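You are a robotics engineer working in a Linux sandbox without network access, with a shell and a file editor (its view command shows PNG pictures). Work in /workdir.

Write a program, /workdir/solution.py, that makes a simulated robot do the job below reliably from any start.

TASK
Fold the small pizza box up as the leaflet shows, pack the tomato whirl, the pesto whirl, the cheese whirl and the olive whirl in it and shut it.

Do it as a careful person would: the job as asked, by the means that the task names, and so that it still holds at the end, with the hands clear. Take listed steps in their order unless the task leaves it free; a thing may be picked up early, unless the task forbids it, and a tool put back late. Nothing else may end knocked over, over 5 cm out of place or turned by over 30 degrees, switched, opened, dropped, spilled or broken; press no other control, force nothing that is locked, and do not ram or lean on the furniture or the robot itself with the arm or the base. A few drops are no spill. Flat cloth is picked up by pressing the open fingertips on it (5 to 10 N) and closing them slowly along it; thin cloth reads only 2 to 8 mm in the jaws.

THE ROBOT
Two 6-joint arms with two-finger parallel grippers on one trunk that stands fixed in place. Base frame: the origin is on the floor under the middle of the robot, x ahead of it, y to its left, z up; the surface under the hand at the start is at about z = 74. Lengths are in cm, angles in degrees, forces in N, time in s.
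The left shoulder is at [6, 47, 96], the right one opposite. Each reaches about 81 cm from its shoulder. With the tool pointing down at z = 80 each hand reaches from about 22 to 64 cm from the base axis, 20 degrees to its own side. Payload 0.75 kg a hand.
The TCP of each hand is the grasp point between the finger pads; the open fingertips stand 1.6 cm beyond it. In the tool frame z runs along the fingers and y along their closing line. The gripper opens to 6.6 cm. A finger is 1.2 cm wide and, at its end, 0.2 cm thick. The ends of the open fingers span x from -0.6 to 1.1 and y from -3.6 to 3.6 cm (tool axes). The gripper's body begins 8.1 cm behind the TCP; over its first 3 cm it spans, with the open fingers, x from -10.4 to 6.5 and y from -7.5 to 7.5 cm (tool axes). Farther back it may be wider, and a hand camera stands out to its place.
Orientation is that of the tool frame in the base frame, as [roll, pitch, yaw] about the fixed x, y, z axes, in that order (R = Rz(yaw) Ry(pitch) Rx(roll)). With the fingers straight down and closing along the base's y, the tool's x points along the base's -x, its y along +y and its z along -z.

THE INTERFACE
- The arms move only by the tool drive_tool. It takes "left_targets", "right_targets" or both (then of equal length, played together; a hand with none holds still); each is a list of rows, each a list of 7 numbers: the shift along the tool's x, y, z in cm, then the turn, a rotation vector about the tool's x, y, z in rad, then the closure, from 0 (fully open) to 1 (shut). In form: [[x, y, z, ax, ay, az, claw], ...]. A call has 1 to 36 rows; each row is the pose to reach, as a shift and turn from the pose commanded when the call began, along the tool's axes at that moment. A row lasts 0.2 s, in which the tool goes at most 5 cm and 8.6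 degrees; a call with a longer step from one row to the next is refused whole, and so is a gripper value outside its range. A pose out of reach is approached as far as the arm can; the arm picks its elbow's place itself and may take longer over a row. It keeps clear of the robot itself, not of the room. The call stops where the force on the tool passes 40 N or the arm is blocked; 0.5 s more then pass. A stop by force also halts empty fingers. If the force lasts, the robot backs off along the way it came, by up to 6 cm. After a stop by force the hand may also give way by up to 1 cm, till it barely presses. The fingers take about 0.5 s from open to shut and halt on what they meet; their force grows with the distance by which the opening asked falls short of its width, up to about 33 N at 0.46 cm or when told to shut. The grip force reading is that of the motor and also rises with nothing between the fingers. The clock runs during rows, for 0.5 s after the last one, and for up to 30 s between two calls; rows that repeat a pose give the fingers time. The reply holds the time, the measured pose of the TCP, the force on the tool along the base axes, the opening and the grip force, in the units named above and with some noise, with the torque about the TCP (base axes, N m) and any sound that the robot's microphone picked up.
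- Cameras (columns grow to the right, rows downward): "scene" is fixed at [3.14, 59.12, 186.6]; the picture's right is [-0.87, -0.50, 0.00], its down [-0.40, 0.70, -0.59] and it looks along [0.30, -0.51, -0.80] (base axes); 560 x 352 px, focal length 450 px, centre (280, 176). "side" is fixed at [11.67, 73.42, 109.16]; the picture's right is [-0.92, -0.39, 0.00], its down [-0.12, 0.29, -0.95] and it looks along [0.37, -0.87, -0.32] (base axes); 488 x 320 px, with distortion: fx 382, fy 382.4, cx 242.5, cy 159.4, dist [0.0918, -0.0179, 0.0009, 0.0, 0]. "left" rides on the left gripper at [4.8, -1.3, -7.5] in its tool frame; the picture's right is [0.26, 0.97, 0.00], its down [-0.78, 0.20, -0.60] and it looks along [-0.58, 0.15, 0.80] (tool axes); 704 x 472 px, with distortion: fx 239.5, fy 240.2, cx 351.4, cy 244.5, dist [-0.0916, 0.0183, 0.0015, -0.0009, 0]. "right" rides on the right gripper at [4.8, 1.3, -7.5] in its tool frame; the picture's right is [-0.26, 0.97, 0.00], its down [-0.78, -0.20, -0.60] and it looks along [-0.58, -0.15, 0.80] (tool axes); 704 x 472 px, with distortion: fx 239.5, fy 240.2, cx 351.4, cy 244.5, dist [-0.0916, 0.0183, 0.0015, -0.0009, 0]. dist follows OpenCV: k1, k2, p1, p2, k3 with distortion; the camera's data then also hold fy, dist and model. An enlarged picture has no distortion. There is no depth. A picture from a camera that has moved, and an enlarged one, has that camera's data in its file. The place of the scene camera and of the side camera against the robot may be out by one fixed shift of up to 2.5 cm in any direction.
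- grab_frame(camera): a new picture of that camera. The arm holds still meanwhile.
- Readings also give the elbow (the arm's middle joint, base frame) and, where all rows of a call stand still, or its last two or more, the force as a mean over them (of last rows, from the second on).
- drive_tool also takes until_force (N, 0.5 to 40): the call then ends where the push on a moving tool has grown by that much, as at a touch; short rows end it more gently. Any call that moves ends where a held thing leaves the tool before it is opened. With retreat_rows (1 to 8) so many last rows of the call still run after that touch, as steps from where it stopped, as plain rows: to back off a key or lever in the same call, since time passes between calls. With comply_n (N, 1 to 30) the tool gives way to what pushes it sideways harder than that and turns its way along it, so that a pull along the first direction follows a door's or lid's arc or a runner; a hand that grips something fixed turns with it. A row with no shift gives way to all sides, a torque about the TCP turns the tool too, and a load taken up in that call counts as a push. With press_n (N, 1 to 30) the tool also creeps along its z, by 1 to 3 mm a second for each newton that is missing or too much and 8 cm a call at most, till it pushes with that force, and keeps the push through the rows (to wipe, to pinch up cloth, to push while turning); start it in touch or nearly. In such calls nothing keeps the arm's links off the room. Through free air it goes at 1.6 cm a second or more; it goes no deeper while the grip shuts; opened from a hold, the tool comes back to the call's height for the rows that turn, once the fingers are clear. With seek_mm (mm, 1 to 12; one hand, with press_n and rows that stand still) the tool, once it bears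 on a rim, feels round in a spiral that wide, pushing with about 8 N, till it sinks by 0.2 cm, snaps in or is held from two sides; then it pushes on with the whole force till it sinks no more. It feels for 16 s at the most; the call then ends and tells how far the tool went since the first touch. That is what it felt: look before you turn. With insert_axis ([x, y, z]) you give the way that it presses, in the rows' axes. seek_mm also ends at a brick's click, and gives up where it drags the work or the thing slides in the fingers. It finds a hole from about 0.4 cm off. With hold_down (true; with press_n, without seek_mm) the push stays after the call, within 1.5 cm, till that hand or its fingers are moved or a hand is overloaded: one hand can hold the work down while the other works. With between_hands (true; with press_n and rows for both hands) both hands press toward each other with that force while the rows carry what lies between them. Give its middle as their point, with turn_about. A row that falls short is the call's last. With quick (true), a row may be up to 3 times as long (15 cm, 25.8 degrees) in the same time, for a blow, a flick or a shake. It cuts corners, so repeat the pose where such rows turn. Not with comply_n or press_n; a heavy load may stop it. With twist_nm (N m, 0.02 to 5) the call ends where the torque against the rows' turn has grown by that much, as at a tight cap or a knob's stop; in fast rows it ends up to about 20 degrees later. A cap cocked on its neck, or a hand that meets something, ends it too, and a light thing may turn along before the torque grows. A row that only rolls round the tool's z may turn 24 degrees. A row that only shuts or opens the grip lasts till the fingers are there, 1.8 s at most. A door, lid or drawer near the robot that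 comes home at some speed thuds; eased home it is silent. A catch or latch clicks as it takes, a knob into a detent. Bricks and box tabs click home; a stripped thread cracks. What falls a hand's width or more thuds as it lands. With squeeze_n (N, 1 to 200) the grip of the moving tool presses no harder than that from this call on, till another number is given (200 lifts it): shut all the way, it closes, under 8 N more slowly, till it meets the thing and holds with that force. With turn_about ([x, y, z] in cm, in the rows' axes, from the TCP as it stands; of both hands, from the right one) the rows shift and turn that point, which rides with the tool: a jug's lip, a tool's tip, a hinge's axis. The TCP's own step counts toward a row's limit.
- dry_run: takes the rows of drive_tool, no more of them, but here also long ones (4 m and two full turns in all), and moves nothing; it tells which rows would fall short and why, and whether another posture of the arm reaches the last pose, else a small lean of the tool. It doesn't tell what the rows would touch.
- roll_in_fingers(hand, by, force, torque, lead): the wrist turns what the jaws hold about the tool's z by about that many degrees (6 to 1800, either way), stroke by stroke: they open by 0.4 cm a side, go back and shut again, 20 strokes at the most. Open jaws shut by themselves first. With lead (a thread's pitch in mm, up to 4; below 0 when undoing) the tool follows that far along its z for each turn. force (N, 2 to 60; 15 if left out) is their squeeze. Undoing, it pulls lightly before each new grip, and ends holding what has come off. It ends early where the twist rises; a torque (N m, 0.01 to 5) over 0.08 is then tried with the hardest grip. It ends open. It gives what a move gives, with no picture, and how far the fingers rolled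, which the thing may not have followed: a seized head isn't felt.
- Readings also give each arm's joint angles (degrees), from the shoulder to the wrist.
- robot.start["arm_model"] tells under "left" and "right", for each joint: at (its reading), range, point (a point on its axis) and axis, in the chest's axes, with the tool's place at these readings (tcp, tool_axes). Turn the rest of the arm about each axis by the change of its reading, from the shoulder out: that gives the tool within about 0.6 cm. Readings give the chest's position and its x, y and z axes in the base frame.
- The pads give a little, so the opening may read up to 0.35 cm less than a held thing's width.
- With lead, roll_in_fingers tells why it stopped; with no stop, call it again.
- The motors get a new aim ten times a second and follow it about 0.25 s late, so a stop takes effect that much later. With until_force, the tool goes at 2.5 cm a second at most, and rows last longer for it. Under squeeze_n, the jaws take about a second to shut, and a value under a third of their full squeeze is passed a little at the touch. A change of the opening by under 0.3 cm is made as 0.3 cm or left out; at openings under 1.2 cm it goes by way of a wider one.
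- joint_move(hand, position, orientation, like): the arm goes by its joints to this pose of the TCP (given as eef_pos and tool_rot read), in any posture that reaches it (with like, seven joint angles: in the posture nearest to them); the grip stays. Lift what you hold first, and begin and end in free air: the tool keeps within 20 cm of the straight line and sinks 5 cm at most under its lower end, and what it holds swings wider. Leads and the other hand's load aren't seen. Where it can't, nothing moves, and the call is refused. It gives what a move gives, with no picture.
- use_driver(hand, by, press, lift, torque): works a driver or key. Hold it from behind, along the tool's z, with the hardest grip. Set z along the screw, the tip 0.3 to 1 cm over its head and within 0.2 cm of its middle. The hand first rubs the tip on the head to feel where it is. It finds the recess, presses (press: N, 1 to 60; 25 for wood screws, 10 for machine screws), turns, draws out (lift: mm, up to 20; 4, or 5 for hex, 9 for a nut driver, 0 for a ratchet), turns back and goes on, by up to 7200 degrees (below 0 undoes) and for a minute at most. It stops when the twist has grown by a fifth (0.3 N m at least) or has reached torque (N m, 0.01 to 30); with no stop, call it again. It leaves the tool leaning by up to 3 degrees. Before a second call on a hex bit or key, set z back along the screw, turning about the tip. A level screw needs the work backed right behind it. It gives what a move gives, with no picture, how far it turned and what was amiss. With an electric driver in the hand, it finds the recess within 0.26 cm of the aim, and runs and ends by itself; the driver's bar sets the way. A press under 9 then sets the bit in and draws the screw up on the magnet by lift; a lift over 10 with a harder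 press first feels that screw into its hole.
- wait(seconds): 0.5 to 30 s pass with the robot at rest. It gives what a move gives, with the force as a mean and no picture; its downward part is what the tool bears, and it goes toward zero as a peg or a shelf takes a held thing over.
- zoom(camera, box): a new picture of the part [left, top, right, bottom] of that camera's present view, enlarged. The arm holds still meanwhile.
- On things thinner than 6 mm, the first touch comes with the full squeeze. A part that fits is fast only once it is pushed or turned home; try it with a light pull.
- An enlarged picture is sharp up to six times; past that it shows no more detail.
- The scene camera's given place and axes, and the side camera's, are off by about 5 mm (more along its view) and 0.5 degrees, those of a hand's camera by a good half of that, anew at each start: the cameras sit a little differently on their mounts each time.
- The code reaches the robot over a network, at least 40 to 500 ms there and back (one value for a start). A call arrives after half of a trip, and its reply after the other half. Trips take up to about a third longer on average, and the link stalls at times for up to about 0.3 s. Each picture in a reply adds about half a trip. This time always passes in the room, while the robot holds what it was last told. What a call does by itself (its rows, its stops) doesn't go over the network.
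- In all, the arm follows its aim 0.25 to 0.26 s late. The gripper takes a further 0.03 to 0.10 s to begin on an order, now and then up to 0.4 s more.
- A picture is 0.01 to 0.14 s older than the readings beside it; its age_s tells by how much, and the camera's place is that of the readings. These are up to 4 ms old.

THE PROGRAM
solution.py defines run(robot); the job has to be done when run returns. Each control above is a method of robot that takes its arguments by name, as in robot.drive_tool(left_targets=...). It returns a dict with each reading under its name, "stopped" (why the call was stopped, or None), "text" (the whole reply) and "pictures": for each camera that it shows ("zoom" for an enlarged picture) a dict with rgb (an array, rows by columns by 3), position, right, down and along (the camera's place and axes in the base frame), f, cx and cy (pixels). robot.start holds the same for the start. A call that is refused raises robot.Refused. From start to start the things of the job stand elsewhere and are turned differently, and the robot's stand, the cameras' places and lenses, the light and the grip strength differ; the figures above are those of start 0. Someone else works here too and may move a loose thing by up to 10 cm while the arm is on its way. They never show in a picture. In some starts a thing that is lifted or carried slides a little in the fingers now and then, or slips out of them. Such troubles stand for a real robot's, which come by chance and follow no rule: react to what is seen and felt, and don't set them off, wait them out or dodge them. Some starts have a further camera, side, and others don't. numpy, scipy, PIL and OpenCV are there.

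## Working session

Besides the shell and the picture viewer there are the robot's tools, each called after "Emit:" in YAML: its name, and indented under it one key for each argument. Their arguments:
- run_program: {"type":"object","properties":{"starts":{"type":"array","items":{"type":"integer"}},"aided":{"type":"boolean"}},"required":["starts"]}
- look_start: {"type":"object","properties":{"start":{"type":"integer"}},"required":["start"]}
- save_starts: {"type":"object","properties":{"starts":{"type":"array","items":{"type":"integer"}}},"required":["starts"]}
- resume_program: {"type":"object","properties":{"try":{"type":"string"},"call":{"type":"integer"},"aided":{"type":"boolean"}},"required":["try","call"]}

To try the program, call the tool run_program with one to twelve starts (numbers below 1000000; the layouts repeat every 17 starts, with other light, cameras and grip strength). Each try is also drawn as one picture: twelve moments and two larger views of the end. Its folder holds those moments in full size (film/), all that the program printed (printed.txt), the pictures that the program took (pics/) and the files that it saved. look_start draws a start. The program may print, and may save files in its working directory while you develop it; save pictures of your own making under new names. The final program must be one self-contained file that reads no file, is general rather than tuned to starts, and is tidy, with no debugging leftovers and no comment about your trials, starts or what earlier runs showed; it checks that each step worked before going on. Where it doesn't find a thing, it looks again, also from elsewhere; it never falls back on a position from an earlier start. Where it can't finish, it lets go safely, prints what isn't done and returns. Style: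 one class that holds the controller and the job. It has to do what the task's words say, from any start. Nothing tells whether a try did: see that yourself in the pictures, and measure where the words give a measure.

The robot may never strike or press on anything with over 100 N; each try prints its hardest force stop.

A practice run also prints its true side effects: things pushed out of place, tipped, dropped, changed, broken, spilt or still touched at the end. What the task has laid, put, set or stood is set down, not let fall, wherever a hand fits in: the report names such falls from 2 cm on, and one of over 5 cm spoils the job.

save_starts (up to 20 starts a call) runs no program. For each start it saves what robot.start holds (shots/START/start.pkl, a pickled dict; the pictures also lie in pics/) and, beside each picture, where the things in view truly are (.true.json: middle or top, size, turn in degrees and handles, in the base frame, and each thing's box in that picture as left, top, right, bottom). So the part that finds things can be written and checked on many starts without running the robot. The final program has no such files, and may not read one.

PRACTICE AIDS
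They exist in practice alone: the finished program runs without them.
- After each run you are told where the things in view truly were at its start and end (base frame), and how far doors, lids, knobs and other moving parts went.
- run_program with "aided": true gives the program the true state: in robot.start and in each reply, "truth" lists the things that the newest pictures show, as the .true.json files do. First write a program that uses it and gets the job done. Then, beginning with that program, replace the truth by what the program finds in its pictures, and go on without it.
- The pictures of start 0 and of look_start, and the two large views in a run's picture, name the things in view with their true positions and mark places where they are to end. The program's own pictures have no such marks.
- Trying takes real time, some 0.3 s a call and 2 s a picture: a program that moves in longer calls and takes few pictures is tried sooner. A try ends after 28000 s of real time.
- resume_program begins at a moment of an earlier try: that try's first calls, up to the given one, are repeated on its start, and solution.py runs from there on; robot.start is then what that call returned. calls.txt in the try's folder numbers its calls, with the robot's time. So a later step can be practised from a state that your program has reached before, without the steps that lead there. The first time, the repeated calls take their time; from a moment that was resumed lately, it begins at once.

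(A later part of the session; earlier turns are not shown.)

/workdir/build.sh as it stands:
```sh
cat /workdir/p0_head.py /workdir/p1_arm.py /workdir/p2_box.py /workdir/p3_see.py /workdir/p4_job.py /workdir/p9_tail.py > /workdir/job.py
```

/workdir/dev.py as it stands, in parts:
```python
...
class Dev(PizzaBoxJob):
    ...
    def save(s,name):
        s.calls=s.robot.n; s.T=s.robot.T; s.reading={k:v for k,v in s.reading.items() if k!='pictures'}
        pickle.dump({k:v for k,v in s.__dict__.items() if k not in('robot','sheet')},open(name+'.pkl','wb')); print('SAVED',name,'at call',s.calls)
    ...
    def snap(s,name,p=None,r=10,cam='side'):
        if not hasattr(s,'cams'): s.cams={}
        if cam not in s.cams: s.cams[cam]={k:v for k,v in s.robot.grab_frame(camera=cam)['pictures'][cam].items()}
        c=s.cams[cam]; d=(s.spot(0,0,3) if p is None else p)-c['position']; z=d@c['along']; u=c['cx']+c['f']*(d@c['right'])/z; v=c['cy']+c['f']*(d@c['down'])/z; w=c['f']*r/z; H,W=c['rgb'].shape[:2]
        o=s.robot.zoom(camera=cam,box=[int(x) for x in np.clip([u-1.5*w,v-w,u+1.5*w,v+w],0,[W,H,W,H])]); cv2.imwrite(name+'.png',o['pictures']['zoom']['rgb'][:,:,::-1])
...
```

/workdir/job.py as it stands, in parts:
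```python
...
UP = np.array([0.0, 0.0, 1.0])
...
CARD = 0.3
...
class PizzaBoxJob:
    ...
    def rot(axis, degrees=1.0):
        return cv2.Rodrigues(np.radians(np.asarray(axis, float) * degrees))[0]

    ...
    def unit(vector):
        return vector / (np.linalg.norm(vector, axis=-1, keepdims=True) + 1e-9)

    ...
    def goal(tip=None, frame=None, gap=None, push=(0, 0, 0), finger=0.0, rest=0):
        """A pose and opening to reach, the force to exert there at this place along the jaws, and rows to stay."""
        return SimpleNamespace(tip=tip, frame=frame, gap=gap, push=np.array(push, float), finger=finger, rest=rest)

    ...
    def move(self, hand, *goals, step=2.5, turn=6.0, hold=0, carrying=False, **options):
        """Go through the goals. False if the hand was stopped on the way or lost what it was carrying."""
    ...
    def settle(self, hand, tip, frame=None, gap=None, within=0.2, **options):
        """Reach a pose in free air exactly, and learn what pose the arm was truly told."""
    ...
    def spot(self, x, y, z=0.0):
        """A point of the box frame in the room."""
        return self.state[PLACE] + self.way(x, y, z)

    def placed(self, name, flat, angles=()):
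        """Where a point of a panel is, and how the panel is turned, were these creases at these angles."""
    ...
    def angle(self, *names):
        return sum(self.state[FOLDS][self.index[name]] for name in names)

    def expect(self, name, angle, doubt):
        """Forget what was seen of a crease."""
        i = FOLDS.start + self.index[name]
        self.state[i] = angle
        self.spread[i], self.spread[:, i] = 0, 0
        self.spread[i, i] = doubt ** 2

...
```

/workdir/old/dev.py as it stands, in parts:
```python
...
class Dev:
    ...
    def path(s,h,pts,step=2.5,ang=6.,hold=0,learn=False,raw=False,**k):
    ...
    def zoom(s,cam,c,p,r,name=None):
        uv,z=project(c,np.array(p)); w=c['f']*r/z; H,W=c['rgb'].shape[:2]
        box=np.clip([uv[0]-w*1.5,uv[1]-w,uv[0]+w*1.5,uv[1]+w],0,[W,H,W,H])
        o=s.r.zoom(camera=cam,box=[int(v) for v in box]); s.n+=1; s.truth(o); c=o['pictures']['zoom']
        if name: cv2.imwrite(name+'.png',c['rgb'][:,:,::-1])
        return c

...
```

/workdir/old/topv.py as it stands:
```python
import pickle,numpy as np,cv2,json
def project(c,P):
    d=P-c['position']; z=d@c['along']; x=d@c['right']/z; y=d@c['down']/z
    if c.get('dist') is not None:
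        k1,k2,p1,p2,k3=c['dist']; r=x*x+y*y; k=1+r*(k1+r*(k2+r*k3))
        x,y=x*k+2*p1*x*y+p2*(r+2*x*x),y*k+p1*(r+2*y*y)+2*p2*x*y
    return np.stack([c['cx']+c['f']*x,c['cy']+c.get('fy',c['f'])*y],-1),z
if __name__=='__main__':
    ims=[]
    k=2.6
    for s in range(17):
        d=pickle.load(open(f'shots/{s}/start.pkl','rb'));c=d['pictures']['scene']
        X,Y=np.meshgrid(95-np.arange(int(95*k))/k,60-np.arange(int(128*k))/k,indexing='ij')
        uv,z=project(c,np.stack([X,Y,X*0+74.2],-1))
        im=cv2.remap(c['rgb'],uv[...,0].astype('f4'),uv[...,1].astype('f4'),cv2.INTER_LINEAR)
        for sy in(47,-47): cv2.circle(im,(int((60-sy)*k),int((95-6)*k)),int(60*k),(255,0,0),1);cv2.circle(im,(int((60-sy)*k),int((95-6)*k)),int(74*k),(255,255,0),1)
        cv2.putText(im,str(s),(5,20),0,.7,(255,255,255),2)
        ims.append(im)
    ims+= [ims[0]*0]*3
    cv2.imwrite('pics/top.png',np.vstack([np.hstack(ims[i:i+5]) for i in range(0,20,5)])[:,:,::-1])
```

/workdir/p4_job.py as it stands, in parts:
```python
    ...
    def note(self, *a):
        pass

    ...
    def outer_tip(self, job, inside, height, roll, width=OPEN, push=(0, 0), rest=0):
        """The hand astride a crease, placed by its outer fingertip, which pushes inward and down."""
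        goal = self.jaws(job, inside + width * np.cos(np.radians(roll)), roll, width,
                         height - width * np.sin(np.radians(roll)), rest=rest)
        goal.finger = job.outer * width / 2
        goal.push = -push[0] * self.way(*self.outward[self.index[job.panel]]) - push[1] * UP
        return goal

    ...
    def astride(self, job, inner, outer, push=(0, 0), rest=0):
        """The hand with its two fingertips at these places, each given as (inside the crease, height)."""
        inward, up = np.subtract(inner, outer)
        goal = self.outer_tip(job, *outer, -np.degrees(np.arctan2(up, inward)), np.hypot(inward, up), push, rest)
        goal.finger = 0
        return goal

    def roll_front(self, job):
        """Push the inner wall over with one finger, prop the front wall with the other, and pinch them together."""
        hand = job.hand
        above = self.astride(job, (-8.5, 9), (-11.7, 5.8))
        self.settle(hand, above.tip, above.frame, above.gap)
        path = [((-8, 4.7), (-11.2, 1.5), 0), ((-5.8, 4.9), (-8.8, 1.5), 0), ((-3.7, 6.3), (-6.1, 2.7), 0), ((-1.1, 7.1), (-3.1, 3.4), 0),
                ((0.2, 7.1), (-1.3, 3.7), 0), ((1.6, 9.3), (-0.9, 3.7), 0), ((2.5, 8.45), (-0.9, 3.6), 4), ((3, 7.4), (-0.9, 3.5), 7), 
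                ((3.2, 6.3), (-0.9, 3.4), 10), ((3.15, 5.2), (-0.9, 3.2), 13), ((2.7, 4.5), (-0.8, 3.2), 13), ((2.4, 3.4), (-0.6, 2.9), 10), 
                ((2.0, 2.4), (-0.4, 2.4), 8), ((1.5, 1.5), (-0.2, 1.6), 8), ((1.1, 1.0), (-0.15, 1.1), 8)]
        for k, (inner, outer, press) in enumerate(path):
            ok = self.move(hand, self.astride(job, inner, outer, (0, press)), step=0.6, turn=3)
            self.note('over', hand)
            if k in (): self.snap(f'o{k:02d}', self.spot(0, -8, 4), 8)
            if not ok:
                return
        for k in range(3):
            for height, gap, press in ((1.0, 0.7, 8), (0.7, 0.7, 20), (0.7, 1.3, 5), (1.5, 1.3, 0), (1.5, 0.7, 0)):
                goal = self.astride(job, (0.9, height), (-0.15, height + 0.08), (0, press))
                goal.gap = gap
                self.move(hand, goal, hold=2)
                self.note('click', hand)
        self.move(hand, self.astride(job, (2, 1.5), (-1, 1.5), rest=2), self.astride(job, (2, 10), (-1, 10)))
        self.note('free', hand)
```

View /workdir/runs/047_start7/film.png

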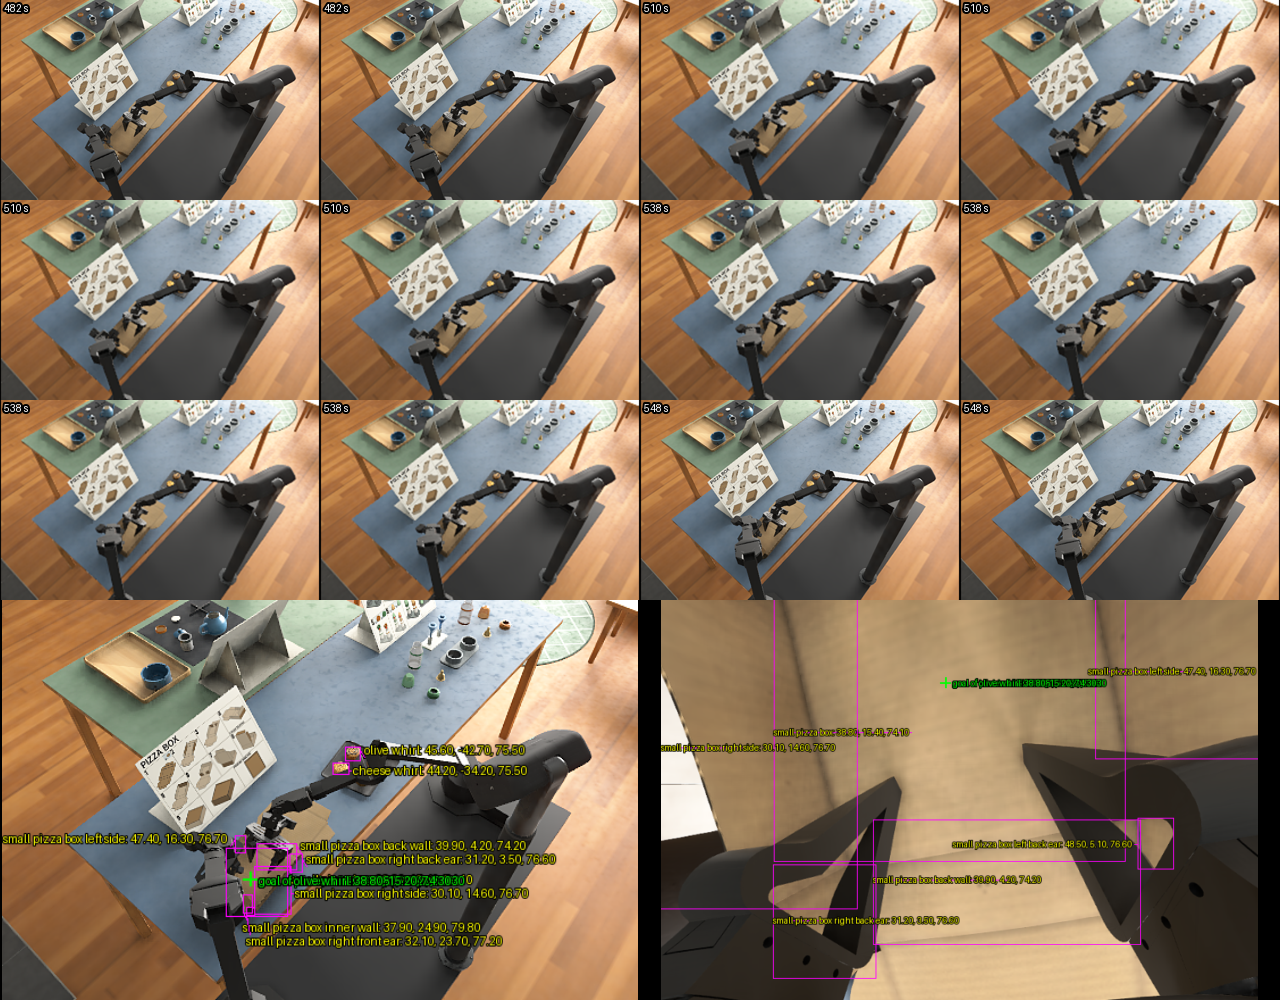

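```bash
cd /workdir && python3 - <<'E'
import re
s=open('p4_job.py').read()
a=s.index("        for k in range(3):\n            for height, gap, press in")
s=s[:a]
open('p4_job.py','w').write(s)
E
sh build.sh; cat > solution.py <<'E'
import sys
sys.path.insert(0,'/workdir')
from dev import *
@guard
def run(robot):
    d=Dev(robot,'042_start7/raised.pkl')
    job=SimpleNamespace(hand='left',panel='front',at=(0,-8.65),outer=1)
    d.roll_front(job)
    g=d.astride(job,(0.9,1.8),(-0.15,1.88)); g.gap=1.3
    d.move('left',g,hold=2); d.move('left',d.goal(gap=0),hold=3); d.note('pinch','left')
    d.save('pinch')
    for c in ('left','right'):
        o=d.robot.grab_frame(camera=c); cv2.imwrite(c+'.png',o['pictures'][c]['rgb'][:,:,::-1])
        print([t for t in o['truth'] if 'inner' in t['name'] or 'top' in t['name'] or 'front wall' in t['name']])
    d.snap('z1',d.spot(4.5,-8,0.5),2.5,'right'); d.snap('z2',d.spot(-4.5,-8,0.5),2.5,'right')
    for f in (10,20,30):
        d.move('left',d.goal(push=-f*UP),hold=2); d.note('push','left')
E
```

```text
(no output)
```

Emit:
resume_program:
  try: "042_start7"
  call: 234
  aided: true

```text
start 7: the program ran to its end; ended at 523 s after 23 calls; force stops 0; side effects: wj box is still touched; wj box front is still touched; wj box inner is still touched; picture: runs/048_start7/film.png
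truly, at the start (base frame, cm): small pizza box middle [41.1, 7.8, 74.1], turned -177.0 degrees; tomato whirl middle [35.7, -35.6, 75.5], turned -81.0 degrees; small pizza box inside top [41.1, 7.7, 74.3], turned -177.0 degrees; pesto whirl middle [37.1, -44.1, 75.5], turned -11.0 degrees; cheese whirl middle [44.2, -34.2, 75.5], turned 59.0 degrees; olive whirl middle [45.6, -42.7, 75.5], turned 129.0 degrees; small pizza box right back ear middle [31.0, -3.9, 74.1], turned to 0.0 degrees (shut 90.0, open 0.0); small pizza box right side middle [30.4, 7.3, 74.1], turned to -0.0 degrees (shut 90.0, open 0.0); small pizza box back wall middle [41.7, -3.4, 74.1], turned to -0.0 degrees (shut 90.0, open 0.0); small pizza box right lid wing middle [32.6, -14.9, 74.1], turned to 0.0 degrees (shut 90.0, open 0.0); small pizza box lid middle [42.2, -14.1, 74.1], turned to 0.0 degrees (shut 90.0, open 0.0); small pizza box right front ear middle [29.8, 18.5, 74.1], turned to -0.0 degrees (shut 90.0, open 0.0); small pizza box left back ear middle [52.4, -2.8, 74.1], turned to 0.0 degrees (shut 90.0, open 0.0); small pizza box front wall middle [40.5, 19.0, 74.1], turned to -0.0 degrees (shut 90.0, open 0.0); small pizza box left side middle [51.8, 8.4, 74.1], turned to -0.0 degrees (shut 90.0, open 0.0); small baking tray middle [40.7, -39.2, 74.5], turned -81.0 degrees
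truly, at the end (base frame, cm): small pizza box middle [38.8, 15.4, 74.2], turned -174.0 degrees; tomato whirl middle [35.7, -35.6, 75.5], turned -81.0 degrees; small pizza box inside top [38.8, 15.3, 74.3], turned -174.0 degrees; pesto whirl middle [37.1, -44.1, 75.5], turned -11.0 degrees; cheese whirl middle [44.2, -34.2, 75.5], turned 59.0 degrees; olive whirl middle [45.6, -42.7, 75.5], turned 129.0 degrees; small pizza box inner wall middle [38.0, 23.4, 77.2], turned to 120.4 degrees (shut 90.0, open 0.0); small pizza box front wall middle [37.9, 24.0, 76.8], turned to 90.5 degrees (shut 90.0, open 0.0); small pizza box wall top middle [37.9, 23.7, 79.5], turned to 59.0 degrees (shut 90.0, open 0.0); small pizza box left front ear middle [43.2, 24.2, 76.9], turned to 90.0 degrees (shut 90.0, open 0.0); small pizza box right front ear middle [32.6, 23.2, 76.9], turned to 90.0 degrees (shut 90.0, open 0.0); small pizza box back wall middle [39.9, 4.3, 74.2], turned to 0.6 degrees (shut 90.0, open 0.0); small pizza box right side middle [30.6, 14.6, 76.8], turned to 87.9 degrees (shut 90.0, open 0.0); small pizza box right back ear middle [31.7, 3.5, 76.7], turned to 0.5 degrees (shut 90.0, open 0.0); small pizza box left side middle [47.0, 16.3, 76.8], turned to 87.9 degrees (shut 90.0, open 0.0); small pizza box left back ear middle [48.1, 5.1, 76.7], turned to -1.0 degrees (shut 90.0, open 0.0)
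truly, parts that move: small pizza box right back ear turns from 90 (shut) to 0 (open) degrees: 0 at the start, 0 to 0.5 on the way, 0.5 at the end; small pizza box right side turns from 90 (shut) to 0 (open) degrees: -0 at the start, -0 to 89.1 on the way, 87.9 at the end; small pizza box back wall turns from 90 (shut) to 0 (open) degrees: -0 at the start, -0 to 0.6 on the way, 0.6 at the end; small pizza box right lid wing turns from 90 (shut) to 0 (open) degrees: 0 at the start, 0 to 0 on the way, 0 at the end; small pizza box lid turns from 90 (shut) to 0 (open) degrees: 0 at the start, 0 to 0 on the way, 0 at the end; small pizza box right front ear turns from 90 (shut) to 0 (open) degrees: -0 at the start, -0 to 106.5 on the way, 90 at the end; small pizza box left back ear turns from 90 (shut) to 0 (open) degrees: 0 at the start, -1 to 0 on the way, -1 at the end; small pizza box front wall turns from 90 (shut) to 0 (open) degrees: -0 at the start, -0 to 90.5 on the way, 90.5 at the end
```

```bash
cd /workdir && cut -c1-900 runs/048_start7/log.txt | tail -14; cd runs/048_start7 && python3 ../../mont.py - 2 700 'left.png' 'right.png' 'z*.png' ; cat ../../mont.py
```

```text
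  File "/workdir/dev.py", line 59, in run
    try: f(robot)
  File "solution.py", line 15, in run
    d.snap('z1',d.spot(4.5,-8,0.5),2.5,'right'); d.snap('z2',d.spot(-4.5,-8,0.5),2.5,'right')
  File "/workdir/dev.py", line 56, in snap
    o=s.robot.zoom(camera=cam,box=[int(x) for x in np.clip([u-1.5*w,v-w,u+1.5*w,v+w],0,[W,H,W,H])]); cv2.imwrite(name+'.png',o['pictures']['zoom']['rgb'][:,:,::-1])
  File "/workdir/dev.py", line 17, in g
    o=f(**a); s.n+=1; s.note(o)
Refused: the box must be [left, top, right, bottom]

/workdir/runs/048_start7 2
import sys,cv2,glob,numpy as np
d=sorted(glob.glob('/workdir/runs/*'))[-1] if sys.argv[1]=='-' else glob.glob('/workdir/runs/'+sys.argv[1]+'*')[0]
fs=[f for p in sys.argv[4:] for f in sorted(glob.glob(d+'/'+p))]
n=int(sys.argv[2]);w=int(sys.argv[3]);h=int(w*.65);ims=[]
for f in fs:
    im=cv2.resize(cv2.imread(f),(w,h),interpolation=cv2.INTER_AREA); cv2.putText(im,f.split('/')[-1][:-4],(4,14),0,.5,(0,255,255),1); ims.append(im)
ims+=[ims[0]*0]*(-len(ims)%n)
cv2.imwrite('/workdir/pics/m.png',np.vstack([np.hstack(ims[i:i+n]) for i in range(0,len(ims),n)])); print(d,len(fs))
```

```bash
cd /workdir && cut -c1-1200 runs/048_start7/log.txt | tail -18 | head -7
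```

```text
SAVED pinch at call 253
[{'name': 'small pizza box inner wall', 'centre': [37.9, 23.4, 77.1], 'handles': [[37.9, 23.4, 75.4]], 'moves': 'turns', 'axis': [0.99, 0.1, 0.0], 'pivot': [37.9, 23.4, 79.6], 'now': 120.8, 'shut_open': [90.0, 0.0]}, {'name': 'small pizza box front wall', 'centre': [37.9, 24.0, 76.8], 'moves': 'turns', 'axis': [0.99, 0.1, 0.0], 'pivot': [37.9, 24.1, 74.2], 'now': 90.5, 'shut_open': [90.0, 0.0]}, {'name': 'small pizza box wall top', 'centre': [37.9, 23.7, 79.5], 'moves': 'turns', 'axis': [0.99, 0.1, 0.0], 'pivot': [37.9, 24.0, 79.3], 'now': 58.6, 'shut_open': [90.0, 0.0]}]
[{'name': 'small pizza box inner wall', 'centre': [37.9, 23.4, 77.1], 'handles': [[37.9, 23.4, 75.4]], 'moves': 'turns', 'axis': [0.99, 0.1, 0.0], 'pivot': [37.9, 23.4, 79.7], 'now': 120.6, 'shut_open': [90.0, 0.0]}, {'name': 'small pizza box front wall', 'centre': [37.9, 24.0, 76.8], 'moves': 'turns', 'axis': [0.99, 0.1, 0.0], 'pivot': [37.9, 24.1, 74.2], 'now': 90.5, 'shut_open': [90.0, 0.0]}, {'name': 'small pizza box wall top', 'centre': [37.9, 23.7, 79.5], 'moves': 'turns', 'axis': [0.99, 0.1, 0.0], 'pivot': [37.9, 24.0, 79.3], 'now': 58.8, 'shut_open': [90.0, 0.0]}]
l last):
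  File "/workdir/dev.py", line 59, in run
    try: f(robot)
  File "solution.py", line 15, in run
```

View /workdir/pics/m.png

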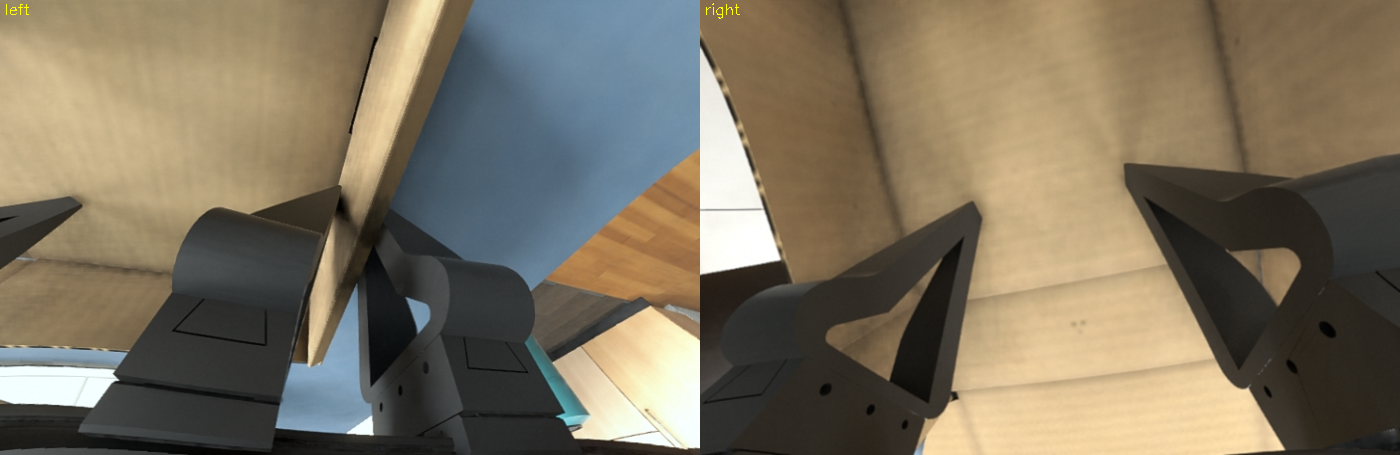

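```bash
cd /workdir && cat > solution.py <<'E'
import sys
sys.path.insert(0,'/workdir')
from dev import *
@guard
def run(robot):
    d=Dev(robot,'048_start7/pinch.pkl')
    d.robot.grab_frame(camera='left')
    o=d.robot.zoom(camera='left',box=[300,20,480,160]); cv2.imwrite('z1.png',o['pictures']['zoom']['rgb'][:,:,::-1])
    for f in (10,18,26,34,40):
        d.move('left',d.goal(push=-f*UP),hold=2); d.note('push','left')
    o=d.robot.zoom(camera='left',box=[300,20,480,160]); cv2.imwrite('z2.png',o['pictures']['zoom']['rgb'][:,:,::-1])
E
```

```text
(no output)
```

Emit:
resume_program:
  try: "048_start7"
  call: 253
  aided: true

```text
start 7: the program ran to its end; ended at 531 s after 8 calls; force stops 0; side effects: wj box is still touched; wj box front is still touched; wj box inner is still touched; picture: runs/049_start7/film.png
truly, at the start (base frame, cm): small pizza box middle [41.1, 7.8, 74.1], turned -177.0 degrees; tomato whirl middle [35.7, -35.6, 75.5], turned -81.0 degrees; small pizza box inside top [41.1, 7.7, 74.3], turned -177.0 degrees; pesto whirl middle [37.1, -44.1, 75.5], turned -11.0 degrees; cheese whirl middle [44.2, -34.2, 75.5], turned 59.0 degrees; olive whirl middle [45.6, -42.7, 75.5], turned 129.0 degrees; small pizza box right back ear middle [31.0, -3.9, 74.1], turned to 0.0 degrees (shut 90.0, open 0.0); small pizza box right side middle [30.4, 7.3, 74.1], turned to -0.0 degrees (shut 90.0, open 0.0); small pizza box back wall middle [41.7, -3.4, 74.1], turned to -0.0 degrees (shut 90.0, open 0.0); small pizza box right lid wing middle [32.6, -14.9, 74.1], turned to 0.0 degrees (shut 90.0, open 0.0); small pizza box lid middle [42.2, -14.1, 74.1], turned to 0.0 degrees (shut 90.0, open 0.0); small pizza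 box right front ear middle [29.8, 18.5, 74.1], turned to -0.0 degrees (shut 90.0, open 0.0); small pizza box left back ear middle [52.4, -2.8, 74.1], turned to 0.0 degrees (shut 90.0, open 0.0); small pizza box front wall middle [40.5, 19.0, 74.1], turned to -0.0 degrees (shut 90.0, open 0.0); small pizza box left side middle [51.8, 8.4, 74.1], turned to -0.0 degrees (shut 90.0, open 0.0); small baking tray middle [40.7, -39.2, 74.5], turned -81.0 degrees
truly, at the end (base frame, cm): small pizza box middle [38.7, 15.4, 74.1], turned -174.0 degrees; tomato whirl middle [35.7, -35.6, 75.5], turned -81.0 degrees; small pizza box inside top [38.8, 15.3, 74.3], turned -174.0 degrees; pesto whirl middle [37.1, -44.1, 75.5], turned -11.0 degrees; cheese whirl middle [44.2, -34.2, 75.5], turned 59.0 degrees; olive whirl middle [45.6, -42.7, 75.5], turned 129.0 degrees; small pizza box inner wall middle [37.9, 23.4, 77.0], turned to 117.2 degrees (shut 90.0, open 0.0); small pizza box front wall middle [37.9, 24.0, 76.7], turned to 90.4 degrees (shut 90.0, open 0.0); small pizza box wall top middle [37.9, 23.7, 79.4], turned to 62.5 degrees (shut 90.0, open 0.0); small pizza box left front ear middle [43.2, 24.3, 76.8], turned to 89.9 degrees (shut 90.0, open 0.0); small pizza box right front ear middle [32.6, 23.2, 76.8], turned to 89.9 degrees (shut 90.0, open 0.0); small pizza box back wall middle [39.9, 4.3, 74.2], turned to 0.3 degrees (shut 90.0, open 0.0); small pizza box right side middle [30.5, 14.6, 76.7], turned to 88.0 degrees (shut 90.0, open 0.0); small pizza box right back ear middle [31.7, 3.5, 76.7], turned to 0.5 degrees (shut 90.0, open 0.0); small pizza box left side middle [46.9, 16.3, 76.7], turned to 88.0 degrees (shut 90.0, open 0.0); small pizza box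 left back ear middle [48.1, 5.2, 76.7], turned to -1.0 degrees (shut 90.0, open 0.0)
truly, parts that move: small pizza box right back ear turns from 90 (shut) to 0 (open) degrees: 0 at the start, 0 to 0.5 on the way, 0.5 at the end; small pizza box right side turns from 90 (shut) to 0 (open) degrees: -0 at the start, -0 to 89.1 on the way, 88 at the end; small pizza box back wall turns from 90 (shut) to 0 (open) degrees: -0 at the start, -0 to 0.5 on the way, 0.3 at the end; small pizza box right lid wing turns from 90 (shut) to 0 (open) degrees: 0 at the start, 0 to 0 on the way, 0 at the end; small pizza box lid turns from 90 (shut) to 0 (open) degrees: 0 at the start, 0 to 0 on the way, 0 at the end; small pizza box right front ear turns from 90 (shut) to 0 (open) degrees: -0 at the start, -0 to 106.5 on the way, 89.9 at the end; small pizza box left back ear turns from 90 (shut) to 0 (open) degrees: 0 at the start, -1 to 0 on the way, -1 at the end; small pizza box front wall turns from 90 (shut) to 0 (open) degrees: -0 at the start, -0 to 90.5 on the way, 90.4 at the end
```

```bash
cd /workdir && ./lg 1 220; python3 mont.py - 2 700 'z*.png'
```

```text
/workdir/runs/049_start7/
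   256 push l at [ 0.06 -8.41  1.43] err [ 0.05 -0.14 -0.41] w 0.88/0.0 gf 22 F [ 6 -4 12] | 38.8,15.4,186  rs=88 rfe=90 fr=90 ls=88 to=59 lfe=90 in=120
   257 push l at [ 0.08 -8.39  1.39] err [ 0.08 -0.11 -0.45] w 0.88/0.0 gf 22 F [10 -5 23] | 38.8,15.4,186  rs=88 rfe=90 fr=90 ls=88 to=60 lfe=90 in=119
   258 push l at [ 0.09 -8.43  1.35] err [ 0.09 -0.16 -0.49] w 0.88/0.0 gf 21 F [ 7 -4 28] | 38.8,15.4,186  rs=88 rfe=90 fr=90 ls=88 to=61 lfe=90 in=119
   259 push l at [ 0.09 -8.43  1.28] err [ 0.09 -0.15 -0.56] w 0.88/0.0 gf 22 F [ 8 -3 32] | 38.7,15.4,186  rs=88 rfe=90 fr=90 ls=88 to=61 lfe=90 in=118
   260 push l at [ 0.09 -8.44  1.09] err [ 0.09 -0.16 -0.75] w 0.88/0.0 gf 22 F [ 8 -3 33] | 38.7,15.4,186  rs=88 rfe=90 fr=90 ls=88 to=62 lfe=90 in=118
/workdir/runs/049_start7 2
```

View /workdir/pics/m.png

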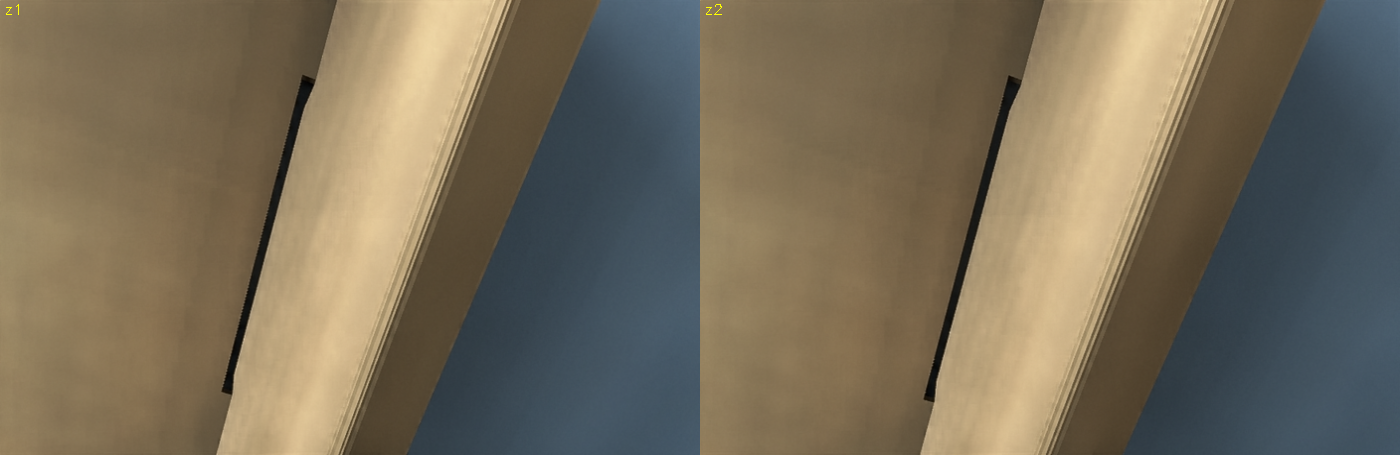

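```bash
cd /workdir
cat >> p4_job.py <<'E'

    def on_strip(self, reach, front, top, inner):
        """A place on the outside of the inner wall, as (inside the front crease, height), at these angles."""
        point, turn = self.placed("inner", (0, -14.5 - reach), {"front": front, "top": top, "inner": inner})
        return ((point - CARD / 2 * turn[:, 2] - self.spot(0, -8.65)) @ self.rot(UP, self.yaw))[1:]

    def crease_top(self, job):
        """Bend the strip at its upper crease, pushing toward the lower one so that this stays as it is."""
        hand, first = job.hand, np.array([self.angle(name) for name in ("front", "top", "inner")])
        start = self.on_strip(2, *first)
        above = self.outer_tip(job, start[0] - 1.5, start[1] + 3, -25)
        self.settle(hand, above.tip, above.frame)
        self.move(hand, self.outer_tip(job, start[0] - 1, start[1], -25))
        for part in np.linspace(0, 1, 7):
            point = self.on_strip(2, *(first + part * ([12, 97, 27] - first)))
            self.move(hand, self.outer_tip(job, *point, -25, push=min(1, 2 * part) * 10 * self.unit(point * [-1, 1])), step=0.4)
            self.note('top', hand)
        self.move(hand, self.outer_tip(job, start[0] - 1, start[1], -25), self.outer_tip(job, start[0] - 1.5, start[1] + 4, -25))
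        self.note('free', hand)
E
sh build.sh; cat > solution.py <<'E'
import sys
sys.path.insert(0,'/workdir')
from dev import *
@guard
def run(robot):
    d=Dev(robot,'042_start7/raised.pkl')
    job=SimpleNamespace(hand='left',panel='front',at=(0,-8.65),outer=1)
    for n,a in (('front',26),('top',30),('inner',13)): d.expect(n,a,3)
    d.crease_top(job)
    d.save('top')
    d.roll_front(job)
    d.move('left',d.goal(gap=0.5),hold=3); d.note('pinch','left')
    d.save('pinch')
    d.move('left', d.astride(job, (2, 1.5), (-1, 1.5), rest=2), d.astride(job, (2, 10), (-1, 10)))
    d.note('free','left')
    d.save('front')
E
```

```text
(no output)
```

Emit:
resume_program:
  try: "042_start7"
  call: 234
  aided: true

```text
start 7: the program ran to its end; ended at 544 s after 28 calls; force stops 1, the hardest at 40 N; side effects: none; picture: runs/050_start7/film.png
truly, at the start (base frame, cm): small pizza box middle [41.1, 7.8, 74.1], turned -177.0 degrees; tomato whirl middle [35.7, -35.6, 75.5], turned -81.0 degrees; small pizza box inside top [41.1, 7.7, 74.3], turned -177.0 degrees; pesto whirl middle [37.1, -44.1, 75.5], turned -11.0 degrees; cheese whirl middle [44.2, -34.2, 75.5], turned 59.0 degrees; olive whirl middle [45.6, -42.7, 75.5], turned 129.0 degrees; small pizza box right back ear middle [31.0, -3.9, 74.1], turned to 0.0 degrees (shut 90.0, open 0.0); small pizza box right side middle [30.4, 7.3, 74.1], turned to -0.0 degrees (shut 90.0, open 0.0); small pizza box back wall middle [41.7, -3.4, 74.1], turned to -0.0 degrees (shut 90.0, open 0.0); small pizza box right lid wing middle [32.6, -14.9, 74.1], turned to 0.0 degrees (shut 90.0, open 0.0); small pizza box lid middle [42.2, -14.1, 74.1], turned to 0.0 degrees (shut 90.0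, open 0.0); small pizza box right front ear middle [29.8, 18.5, 74.1], turned to -0.0 degrees (shut 90.0, open 0.0); small pizza box left back ear middle [52.4, -2.8, 74.1], turned to 0.0 degrees (shut 90.0, open 0.0); small pizza box front wall middle [40.5, 19.0, 74.1], turned to -0.0 degrees (shut 90.0, open 0.0); small pizza box left side middle [51.8, 8.4, 74.1], turned to -0.0 degrees (shut 90.0, open 0.0); small baking tray middle [40.7, -39.2, 74.5], turned -81.0 degrees
truly, at the end (base frame, cm): small pizza box middle [38.7, 16.3, 74.2], turned -174.0 degrees; tomato whirl middle [35.7, -35.6, 75.5], turned -81.0 degrees; small pizza box inside top [38.7, 16.1, 74.3], turned -174.0 degrees; pesto whirl middle [37.1, -44.1, 75.5], turned -11.0 degrees; cheese whirl middle [44.2, -34.2, 75.5], turned 59.0 degrees; olive whirl middle [45.6, -42.7, 75.5], turned 129.0 degrees; small pizza box back wall middle [39.9, 5.1, 74.2], turned to -0.0 degrees (shut 90.0, open 0.0); small pizza box inner wall middle [37.7, 25.7, 79.9], turned to 59.2 degrees (shut 90.0, open 0.0); small pizza box wall top middle [37.5, 28.0, 78.5], turned to 44.1 degrees (shut 90.0, open 0.0); small pizza box right back ear middle [31.2, 4.3, 76.6], turned to 0.6 degrees (shut 90.0, open 0.0); small pizza box left back ear middle [48.5, 6.1, 76.6], turned to -0.8 degrees (shut 90.0, open 0.0); small pizza box front wall middle [37.6, 26.5, 76.2], turned to 52.1 degrees (shut 90.0, open 0.0); small pizza box left front ear middle [43.6, 25.7, 77.2], turned to 79.2 degrees (shut 90.0, open 0.0); small pizza box right front ear middle [31.9, 24.5, 77.3], turned to 78.0 degrees (shut 90.0, open 0.0); small pizza box right side middle [30.1, 15.4, 76.7], turned to 77.7 degrees (shut 90.0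, open 0.0); small pizza box left side middle [47.3, 17.2, 76.7], turned to 79.3 degrees (shut 90.0, open 0.0)
truly, parts that move: small pizza box right back ear turns from 90 (shut) to 0 (open) degrees: 0 at the start, 0 to 0.6 on the way, 0.6 at the end; small pizza box right side turns from 90 (shut) to 0 (open) degrees: -0 at the start, -0 to 92.1 on the way, 77.7 at the end; small pizza box back wall turns from 90 (shut) to 0 (open) degrees: -0 at the start, -0 to 0.2 on the way, -0 at the end; small pizza box right lid wing turns from 90 (shut) to 0 (open) degrees: 0 at the start, 0 to 0 on the way, 0 at the end; small pizza box lid turns from 90 (shut) to 0 (open) degrees: 0 at the start, 0 to 0 on the way, 0 at the end; small pizza box right front ear turns from 90 (shut) to 0 (open) degrees: -0 at the start, -0 to 109.6 on the way, 78 at the end; small pizza box left back ear turns from 90 (shut) to 0 (open) degrees: 0 at the start, -1 to 0 on the way, -0.8 at the end; small pizza box front wall turns from 90 (shut) to 0 (open) degrees: -0 at the start, -0 to 91.1 on the way, 52.1 at the end
```

```bash
cd /workdir && ./lg 1 220 | sed 's/38.[0-9],15.[0-9],18[0-9] //'
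```

```text
/workdir/runs/050_start7/
   237 top l at [ -0.11 -11.57   6.14] err [-0.12 -0.05 -0.07] w 6.6/6.6 gf 0 F [-10   6   4] |  rs=72 rfe=77 fr=27 ls=72 to=32 lfe=78 in=13
   238 top l at [  0.03 -11.09   6.1 ] err [ 0.03  0.05 -0.11] w 6.6/6.6 gf 0 F [-9  6  5] |  rs=72 rfe=77 fr=30 ls=72 to=34 lfe=78 in=14
   239 top l at [  0.02 -10.58   5.86] err [ 0.02  0.15 -0.25] w 6.6/6.6 gf 0 F [-12   8   5] |  rs=72 rfe=77 fr=34 ls=72 to=36 lfe=78 in=14
   240 top l at [  0.13 -10.17   5.61] err [ 0.13  0.13 -0.32] w 6.6/6.6 gf 0 F [-10  10   7] |  rs=72 rfe=77 fr=39 ls=72 to=37 lfe=78 in=14
   241 top l at [ 0.22 -9.95  5.36] err [ 0.22 -0.08 -0.28] w 6.6/6.6 gf 0 F [-16  17  14] |  rs=72 rfe=77 fr=40 ls=72 to=39 lfe=78 in=13
   242 top l at [ 0.14 -9.95  5.11] err [ 0.14 -0.5  -0.16] w 6.6/6.6 gf 0 F [-17  22  19] |  rs=72 rfe=77 fr=36 ls=72 to=59 lfe=78 in=13
   243 top l at [ 0.08 -9.89  4.44] err [ 0.08 -0.82 -0.37] w 6.6/6.6 gf 0 F [-16  24  18] |  rs=73 rfe=78 fr=28 ls=72 to=103 lfe=78 in=6
   244 free l at [ -0.05 -13.04  10.3 ] err [-0.05 -0.02  0.1 ] w 6.59/6.6 gf 0 F [-2  0 -9] |  rs=73 rfe=77 fr=27 ls=72 to=52 lfe=78 in=10
SAVED top at call 244
   247 over l at [ -0.04 -18.24   2.99] err [-0.04  0.01 -0.11] w 4.52/4.5 gf 0 F [-9  2  7] |  rs=73 rfe=77 fr=27 ls=72 to=52 lfe=78 in=10
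   248 over l at [  0.02 -15.86   3.04] err [ 0.02  0.09 -0.16] w 4.52/4.5 gf 0 F [-9  1  6] |  rs=73 rfe=77 fr=27 ls=72 to=52 lfe=78 in=10
   249 over l at [ -0.03 -13.68   4.37] err [-0.03 -0.13 -0.13] w 4.2/4.3 gf 0 F [-9  1  6] |  rs=73 rfe=77 fr=33 ls=72 to=62 lfe=78 in=13
   250 over l at [ -0.05 -10.82   5.1 ] err [-0.05 -0.07 -0.15] w 4.25/4.2 gf 1 F [-7  3  6] |  rs=73 rfe=77 fr=51 ls=72 to=67 lfe=78 in=14
   251 over l at [-0.03 -9.44  5.19] err [-0.03 -0.24 -0.21] w 3.72/3.7 gf 1 F [-9  5  8] |  rs=72 rfe=83 fr=72 ls=72 to=53 lfe=83 in=13
   252 over l at [-0.23 -8.45  6.28] err [-0.23 -0.15 -0.22] w 6.17/6.1 gf 1 F [  6   3 -10] |  rs=72 rfe=88 fr=79 ls=72 to=48 lfe=88 in=13
   253 over l at [-0.06 -8.12  5.67] err [-0.06 -0.27 -0.36] w 5.84/5.9 gf 1 F [-4  5 -7] |  rs=72 rfe=87 fr=76 ls=73 to=54 lfe=87 in=14
   254 over l at [-0.13 -7.81  5.29] err [-0.13 -0.21 -0.16] w 5.61/5.5 gf 1 F [-3  2 -2] |  rs=74 rfe=95 fr=77 ls=75 to=61 lfe=95 in=18
   255 over l at [-0.12 -7.45  5.06] err [-0.12  0.05  0.22] w 5.16/5.0 gf 4 F [-4  1  3] |  rs=77 rfe=104 fr=81 ls=77 to=63 lfe=104 in=22
   256 over l at [-0.02 -7.47  3.82] err [-0.02  0.05 -0.38] w 4.67/4.5 gf 2 F [-4  2 11] |  rs=92 rfe=110 fr=80 ls=92 to=84 lfe=109 in=25
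   257 over l at [-0.03 -7.34  4.04] err [-0.03  0.36  0.19] w 4.29/3.7 gf 12 F [-4  1 20] |  rs=92 rfe=108 fr=80 ls=92 to=79 lfe=107 in=31
   258 over l at [ 0.01 -7.14  3.91] err [0.01 0.61 0.76] w 3.76/3.0 gf 15 F [-12   3  25] |  rs=92 rfe=106 fr=86 ls=92 to=38 lfe=106 in=81
   259 over l at [-0.04 -6.94  3.79] err [-0.04  0.91  1.39] w 3.45/2.4 gf 20 F [-14   6  30] |  rs=92 rfe=106 fr=91 ls=92 to=23 lfe=106 in=100
   !! 260 ['stopped in row 3 (left hand): the force on the tool passed its limit at 40 N (the readings are from after the ']
   260 over l at [-0.1  -6.97  3.66] err [0. 0. 0.] w 3.54/1.7 gf 2 F [ 6 -3  1] |  rs=85 rfe=93 fr=90 ls=85 to=48 lfe=93 in=79
   261 pinch l at [-0.21 -7.03  3.7 ] err [-0.1  -0.06  0.03] w 1.59/0.5 gf 13 F [ 2 -1 -1] | 39.0,14.4,186  rs=86 rfe=90 fr=89 ls=86 to=52 lfe=90 in=106
SAVED pinch at call 261
   262 free l at [-0.03 -8.28 10.08] err [-0.03 -0.13  0.08] w 2.89/3.0 gf 0 F [-2  1 -8] | 38.7,16.3,186  rs=78 rfe=78 fr=52 ls=79 to=44 lfe=79 in=59
SAVED front at call 262
```

```bash
cd /workdir
python3 - <<'E'
s=open('p4_job.py').read()
a=s.index("        path = [((-8, 4.7)"); b=s.index("        for k, (inner, outer, press) in enumerate(path):")
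s=s[:a]+'''        path = [((-8, 4.7), (-11.2, 1.5), 0), ((-5.2, 5.3), (-7, 1.2), 0), ((-3.7, 6.3), (-5.3, 2), 0), ((-1.1, 7.5), (-3.1, 3), 0),
                ((1.2, 9.3), (-1.3, 3.7), 0), ((1.8, 8.8), (-0.9, 3.7), 0), ((2.5, 7.4), (-0.9, 3.6), 4), ((2.8, 6.3), (-0.9, 3.5), 8), 
                ((2.8, 5.2), (-0.9, 3.4), 10), ((2.8, 6), (-0.9, 3.4), 5), ((3, 5.4), (-0.7, 3.4), 8), ((3.2, 6), (-0.4, 3.4), 5), 
                ((3.4, 5.3), (-0.2, 3.4), 8), ((3.4, 4.3), (-0.2, 3.2), 10), ((2.9, 3.2), (-0.2, 2.8), 8), 
                ((2.2, 2.3), (-0.2, 2.2), 5), ((1.5, 1.8), (-0.2, 1.8), 3), ((1.1, 1.6), (-0.15, 1.6), 3)]
'''+s[b:]
open('p4_job.py','w').write(s)
E
sh build.sh; cat > solution.py <<'E'
import sys
sys.path.insert(0,'/workdir')
from dev import *
@guard
def run(robot):
    d=Dev(robot,'050_start7/top.pkl')
    job=SimpleNamespace(hand='left',panel='front',at=(0,-8.65),outer=1)
    d.roll_front(job)
    d.move('left',d.goal(gap=0.5),hold=3); d.note('pinch','left')
    d.save('pinch')
    d.move('left', d.astride(job, (2, 1.5), (-1, 1.5), rest=2), d.astride(job, (2, 10), (-1, 10)))
    d.note('free','left')
    d.save('front')
E
```

```text
(no output)
```

Emit:
resume_program:
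  try: "050_start7"
  call: 244
  aided: true

```text
start 7: the program ran to its end; ended at 535 s after 19 calls; force stops 1, the hardest at 40 N; side effects: none; picture: runs/051_start7/film.png
truly, at the start (base frame, cm): small pizza box middle [41.1, 7.8, 74.1], turned -177.0 degrees; tomato whirl middle [35.7, -35.6, 75.5], turned -81.0 degrees; small pizza box inside top [41.1, 7.7, 74.3], turned -177.0 degrees; pesto whirl middle [37.1, -44.1, 75.5], turned -11.0 degrees; cheese whirl middle [44.2, -34.2, 75.5], turned 59.0 degrees; olive whirl middle [45.6, -42.7, 75.5], turned 129.0 degrees; small pizza box right back ear middle [31.0, -3.9, 74.1], turned to 0.0 degrees (shut 90.0, open 0.0); small pizza box right side middle [30.4, 7.3, 74.1], turned to -0.0 degrees (shut 90.0, open 0.0); small pizza box back wall middle [41.7, -3.4, 74.1], turned to -0.0 degrees (shut 90.0, open 0.0); small pizza box right lid wing middle [32.6, -14.9, 74.1], turned to 0.0 degrees (shut 90.0, open 0.0); small pizza box lid middle [42.2, -14.1, 74.1], turned to 0.0 degrees (shut 90.0, open 0.0); small pizza box right front ear middle [29.8, 18.5, 74.1], turned to -0.0 degrees (shut 90.0, open 0.0); small pizza box left back ear middle [52.4, -2.8, 74.1], turned to 0.0 degrees (shut 90.0, open 0.0); small pizza box front wall middle [40.5, 19.0, 74.1], turned to -0.0 degrees (shut 90.0, open 0.0); small pizza box left side middle [51.8, 8.4, 74.1], turned to -0.0 degrees (shut 90.0, open 0.0); small baking tray middle [40.7, -39.2, 74.5], turned -81.0 degrees
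truly, at the end (base frame, cm): small pizza box middle [38.5, 16.6, 74.1], turned -174.0 degrees; tomato whirl middle [35.7, -35.6, 75.5], turned -81.0 degrees; small pizza box inside top [38.5, 16.4, 74.3], turned -174.0 degrees; pesto whirl middle [37.1, -44.1, 75.5], turned -11.0 degrees; cheese whirl middle [44.2, -34.2, 75.5], turned 59.0 degrees; olive whirl middle [45.6, -42.7, 75.5], turned 129.0 degrees; small pizza box back wall middle [39.8, 5.4, 74.1], turned to -0.0 degrees (shut 90.0, open 0.0); small pizza box inner wall middle [37.4, 26.4, 80.6], turned to 29.6 degrees (shut 90.0, open 0.0); small pizza box wall top middle [37.2, 28.3, 78.5], turned to 54.1 degrees (shut 90.0, open 0.0); small pizza box left back ear middle [48.4, 6.4, 76.6], turned to -0.9 degrees (shut 90.0, open 0.0); small pizza box right back ear middle [31.2, 4.5, 76.6], turned to 0.6 degrees (shut 90.0, open 0.0); small pizza box left front ear middle [43.3, 26.0, 77.2], turned to 78.8 degrees (shut 90.0, open 0.0); small pizza box front wall middle [37.4, 26.8, 76.1], turned to 50.9 degrees (shut 90.0, open 0.0); small pizza box left side middle [47.1, 17.5, 76.7], turned to 79.4 degrees (shut 90.0, open 0.0); small pizza box right side middle [29.9, 15.6, 76.7], turned to 77.7 degrees (shut 90.0, open 0.0); small pizza box right front ear middle [31.7, 24.8, 77.3], turned to 77.6 degrees (shut 90.0, open 0.0)
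truly, parts that move: small pizza box right back ear turns from 90 (shut) to 0 (open) degrees: 0 at the start, 0 to 0.6 on the way, 0.6 at the end; small pizza box right side turns from 90 (shut) to 0 (open) degrees: -0 at the start, -0 to 91.6 on the way, 77.7 at the end; small pizza box back wall turns from 90 (shut) to 0 (open) degrees: -0 at the start, -0 to 0.3 on the way, -0 at the end; small pizza box right lid wing turns from 90 (shut) to 0 (open) degrees: 0 at the start, 0 to 0 on the way, 0 at the end; small pizza box lid turns from 90 (shut) to 0 (open) degrees: 0 at the start, 0 to 0 on the way, 0 at the end; small pizza box right front ear turns from 90 (shut) to 0 (open) degrees: -0 at the start, -0 to 110.4 on the way, 77.6 at the end; small pizza box left back ear turns from 90 (shut) to 0 (open) degrees: 0 at the start, -1 to 0 on the way, -0.9 at the end; small pizza box front wall turns from 90 (shut) to 0 (open) degrees: -0 at the start, -0 to 90.1 on the way, 50.9 at the end
```

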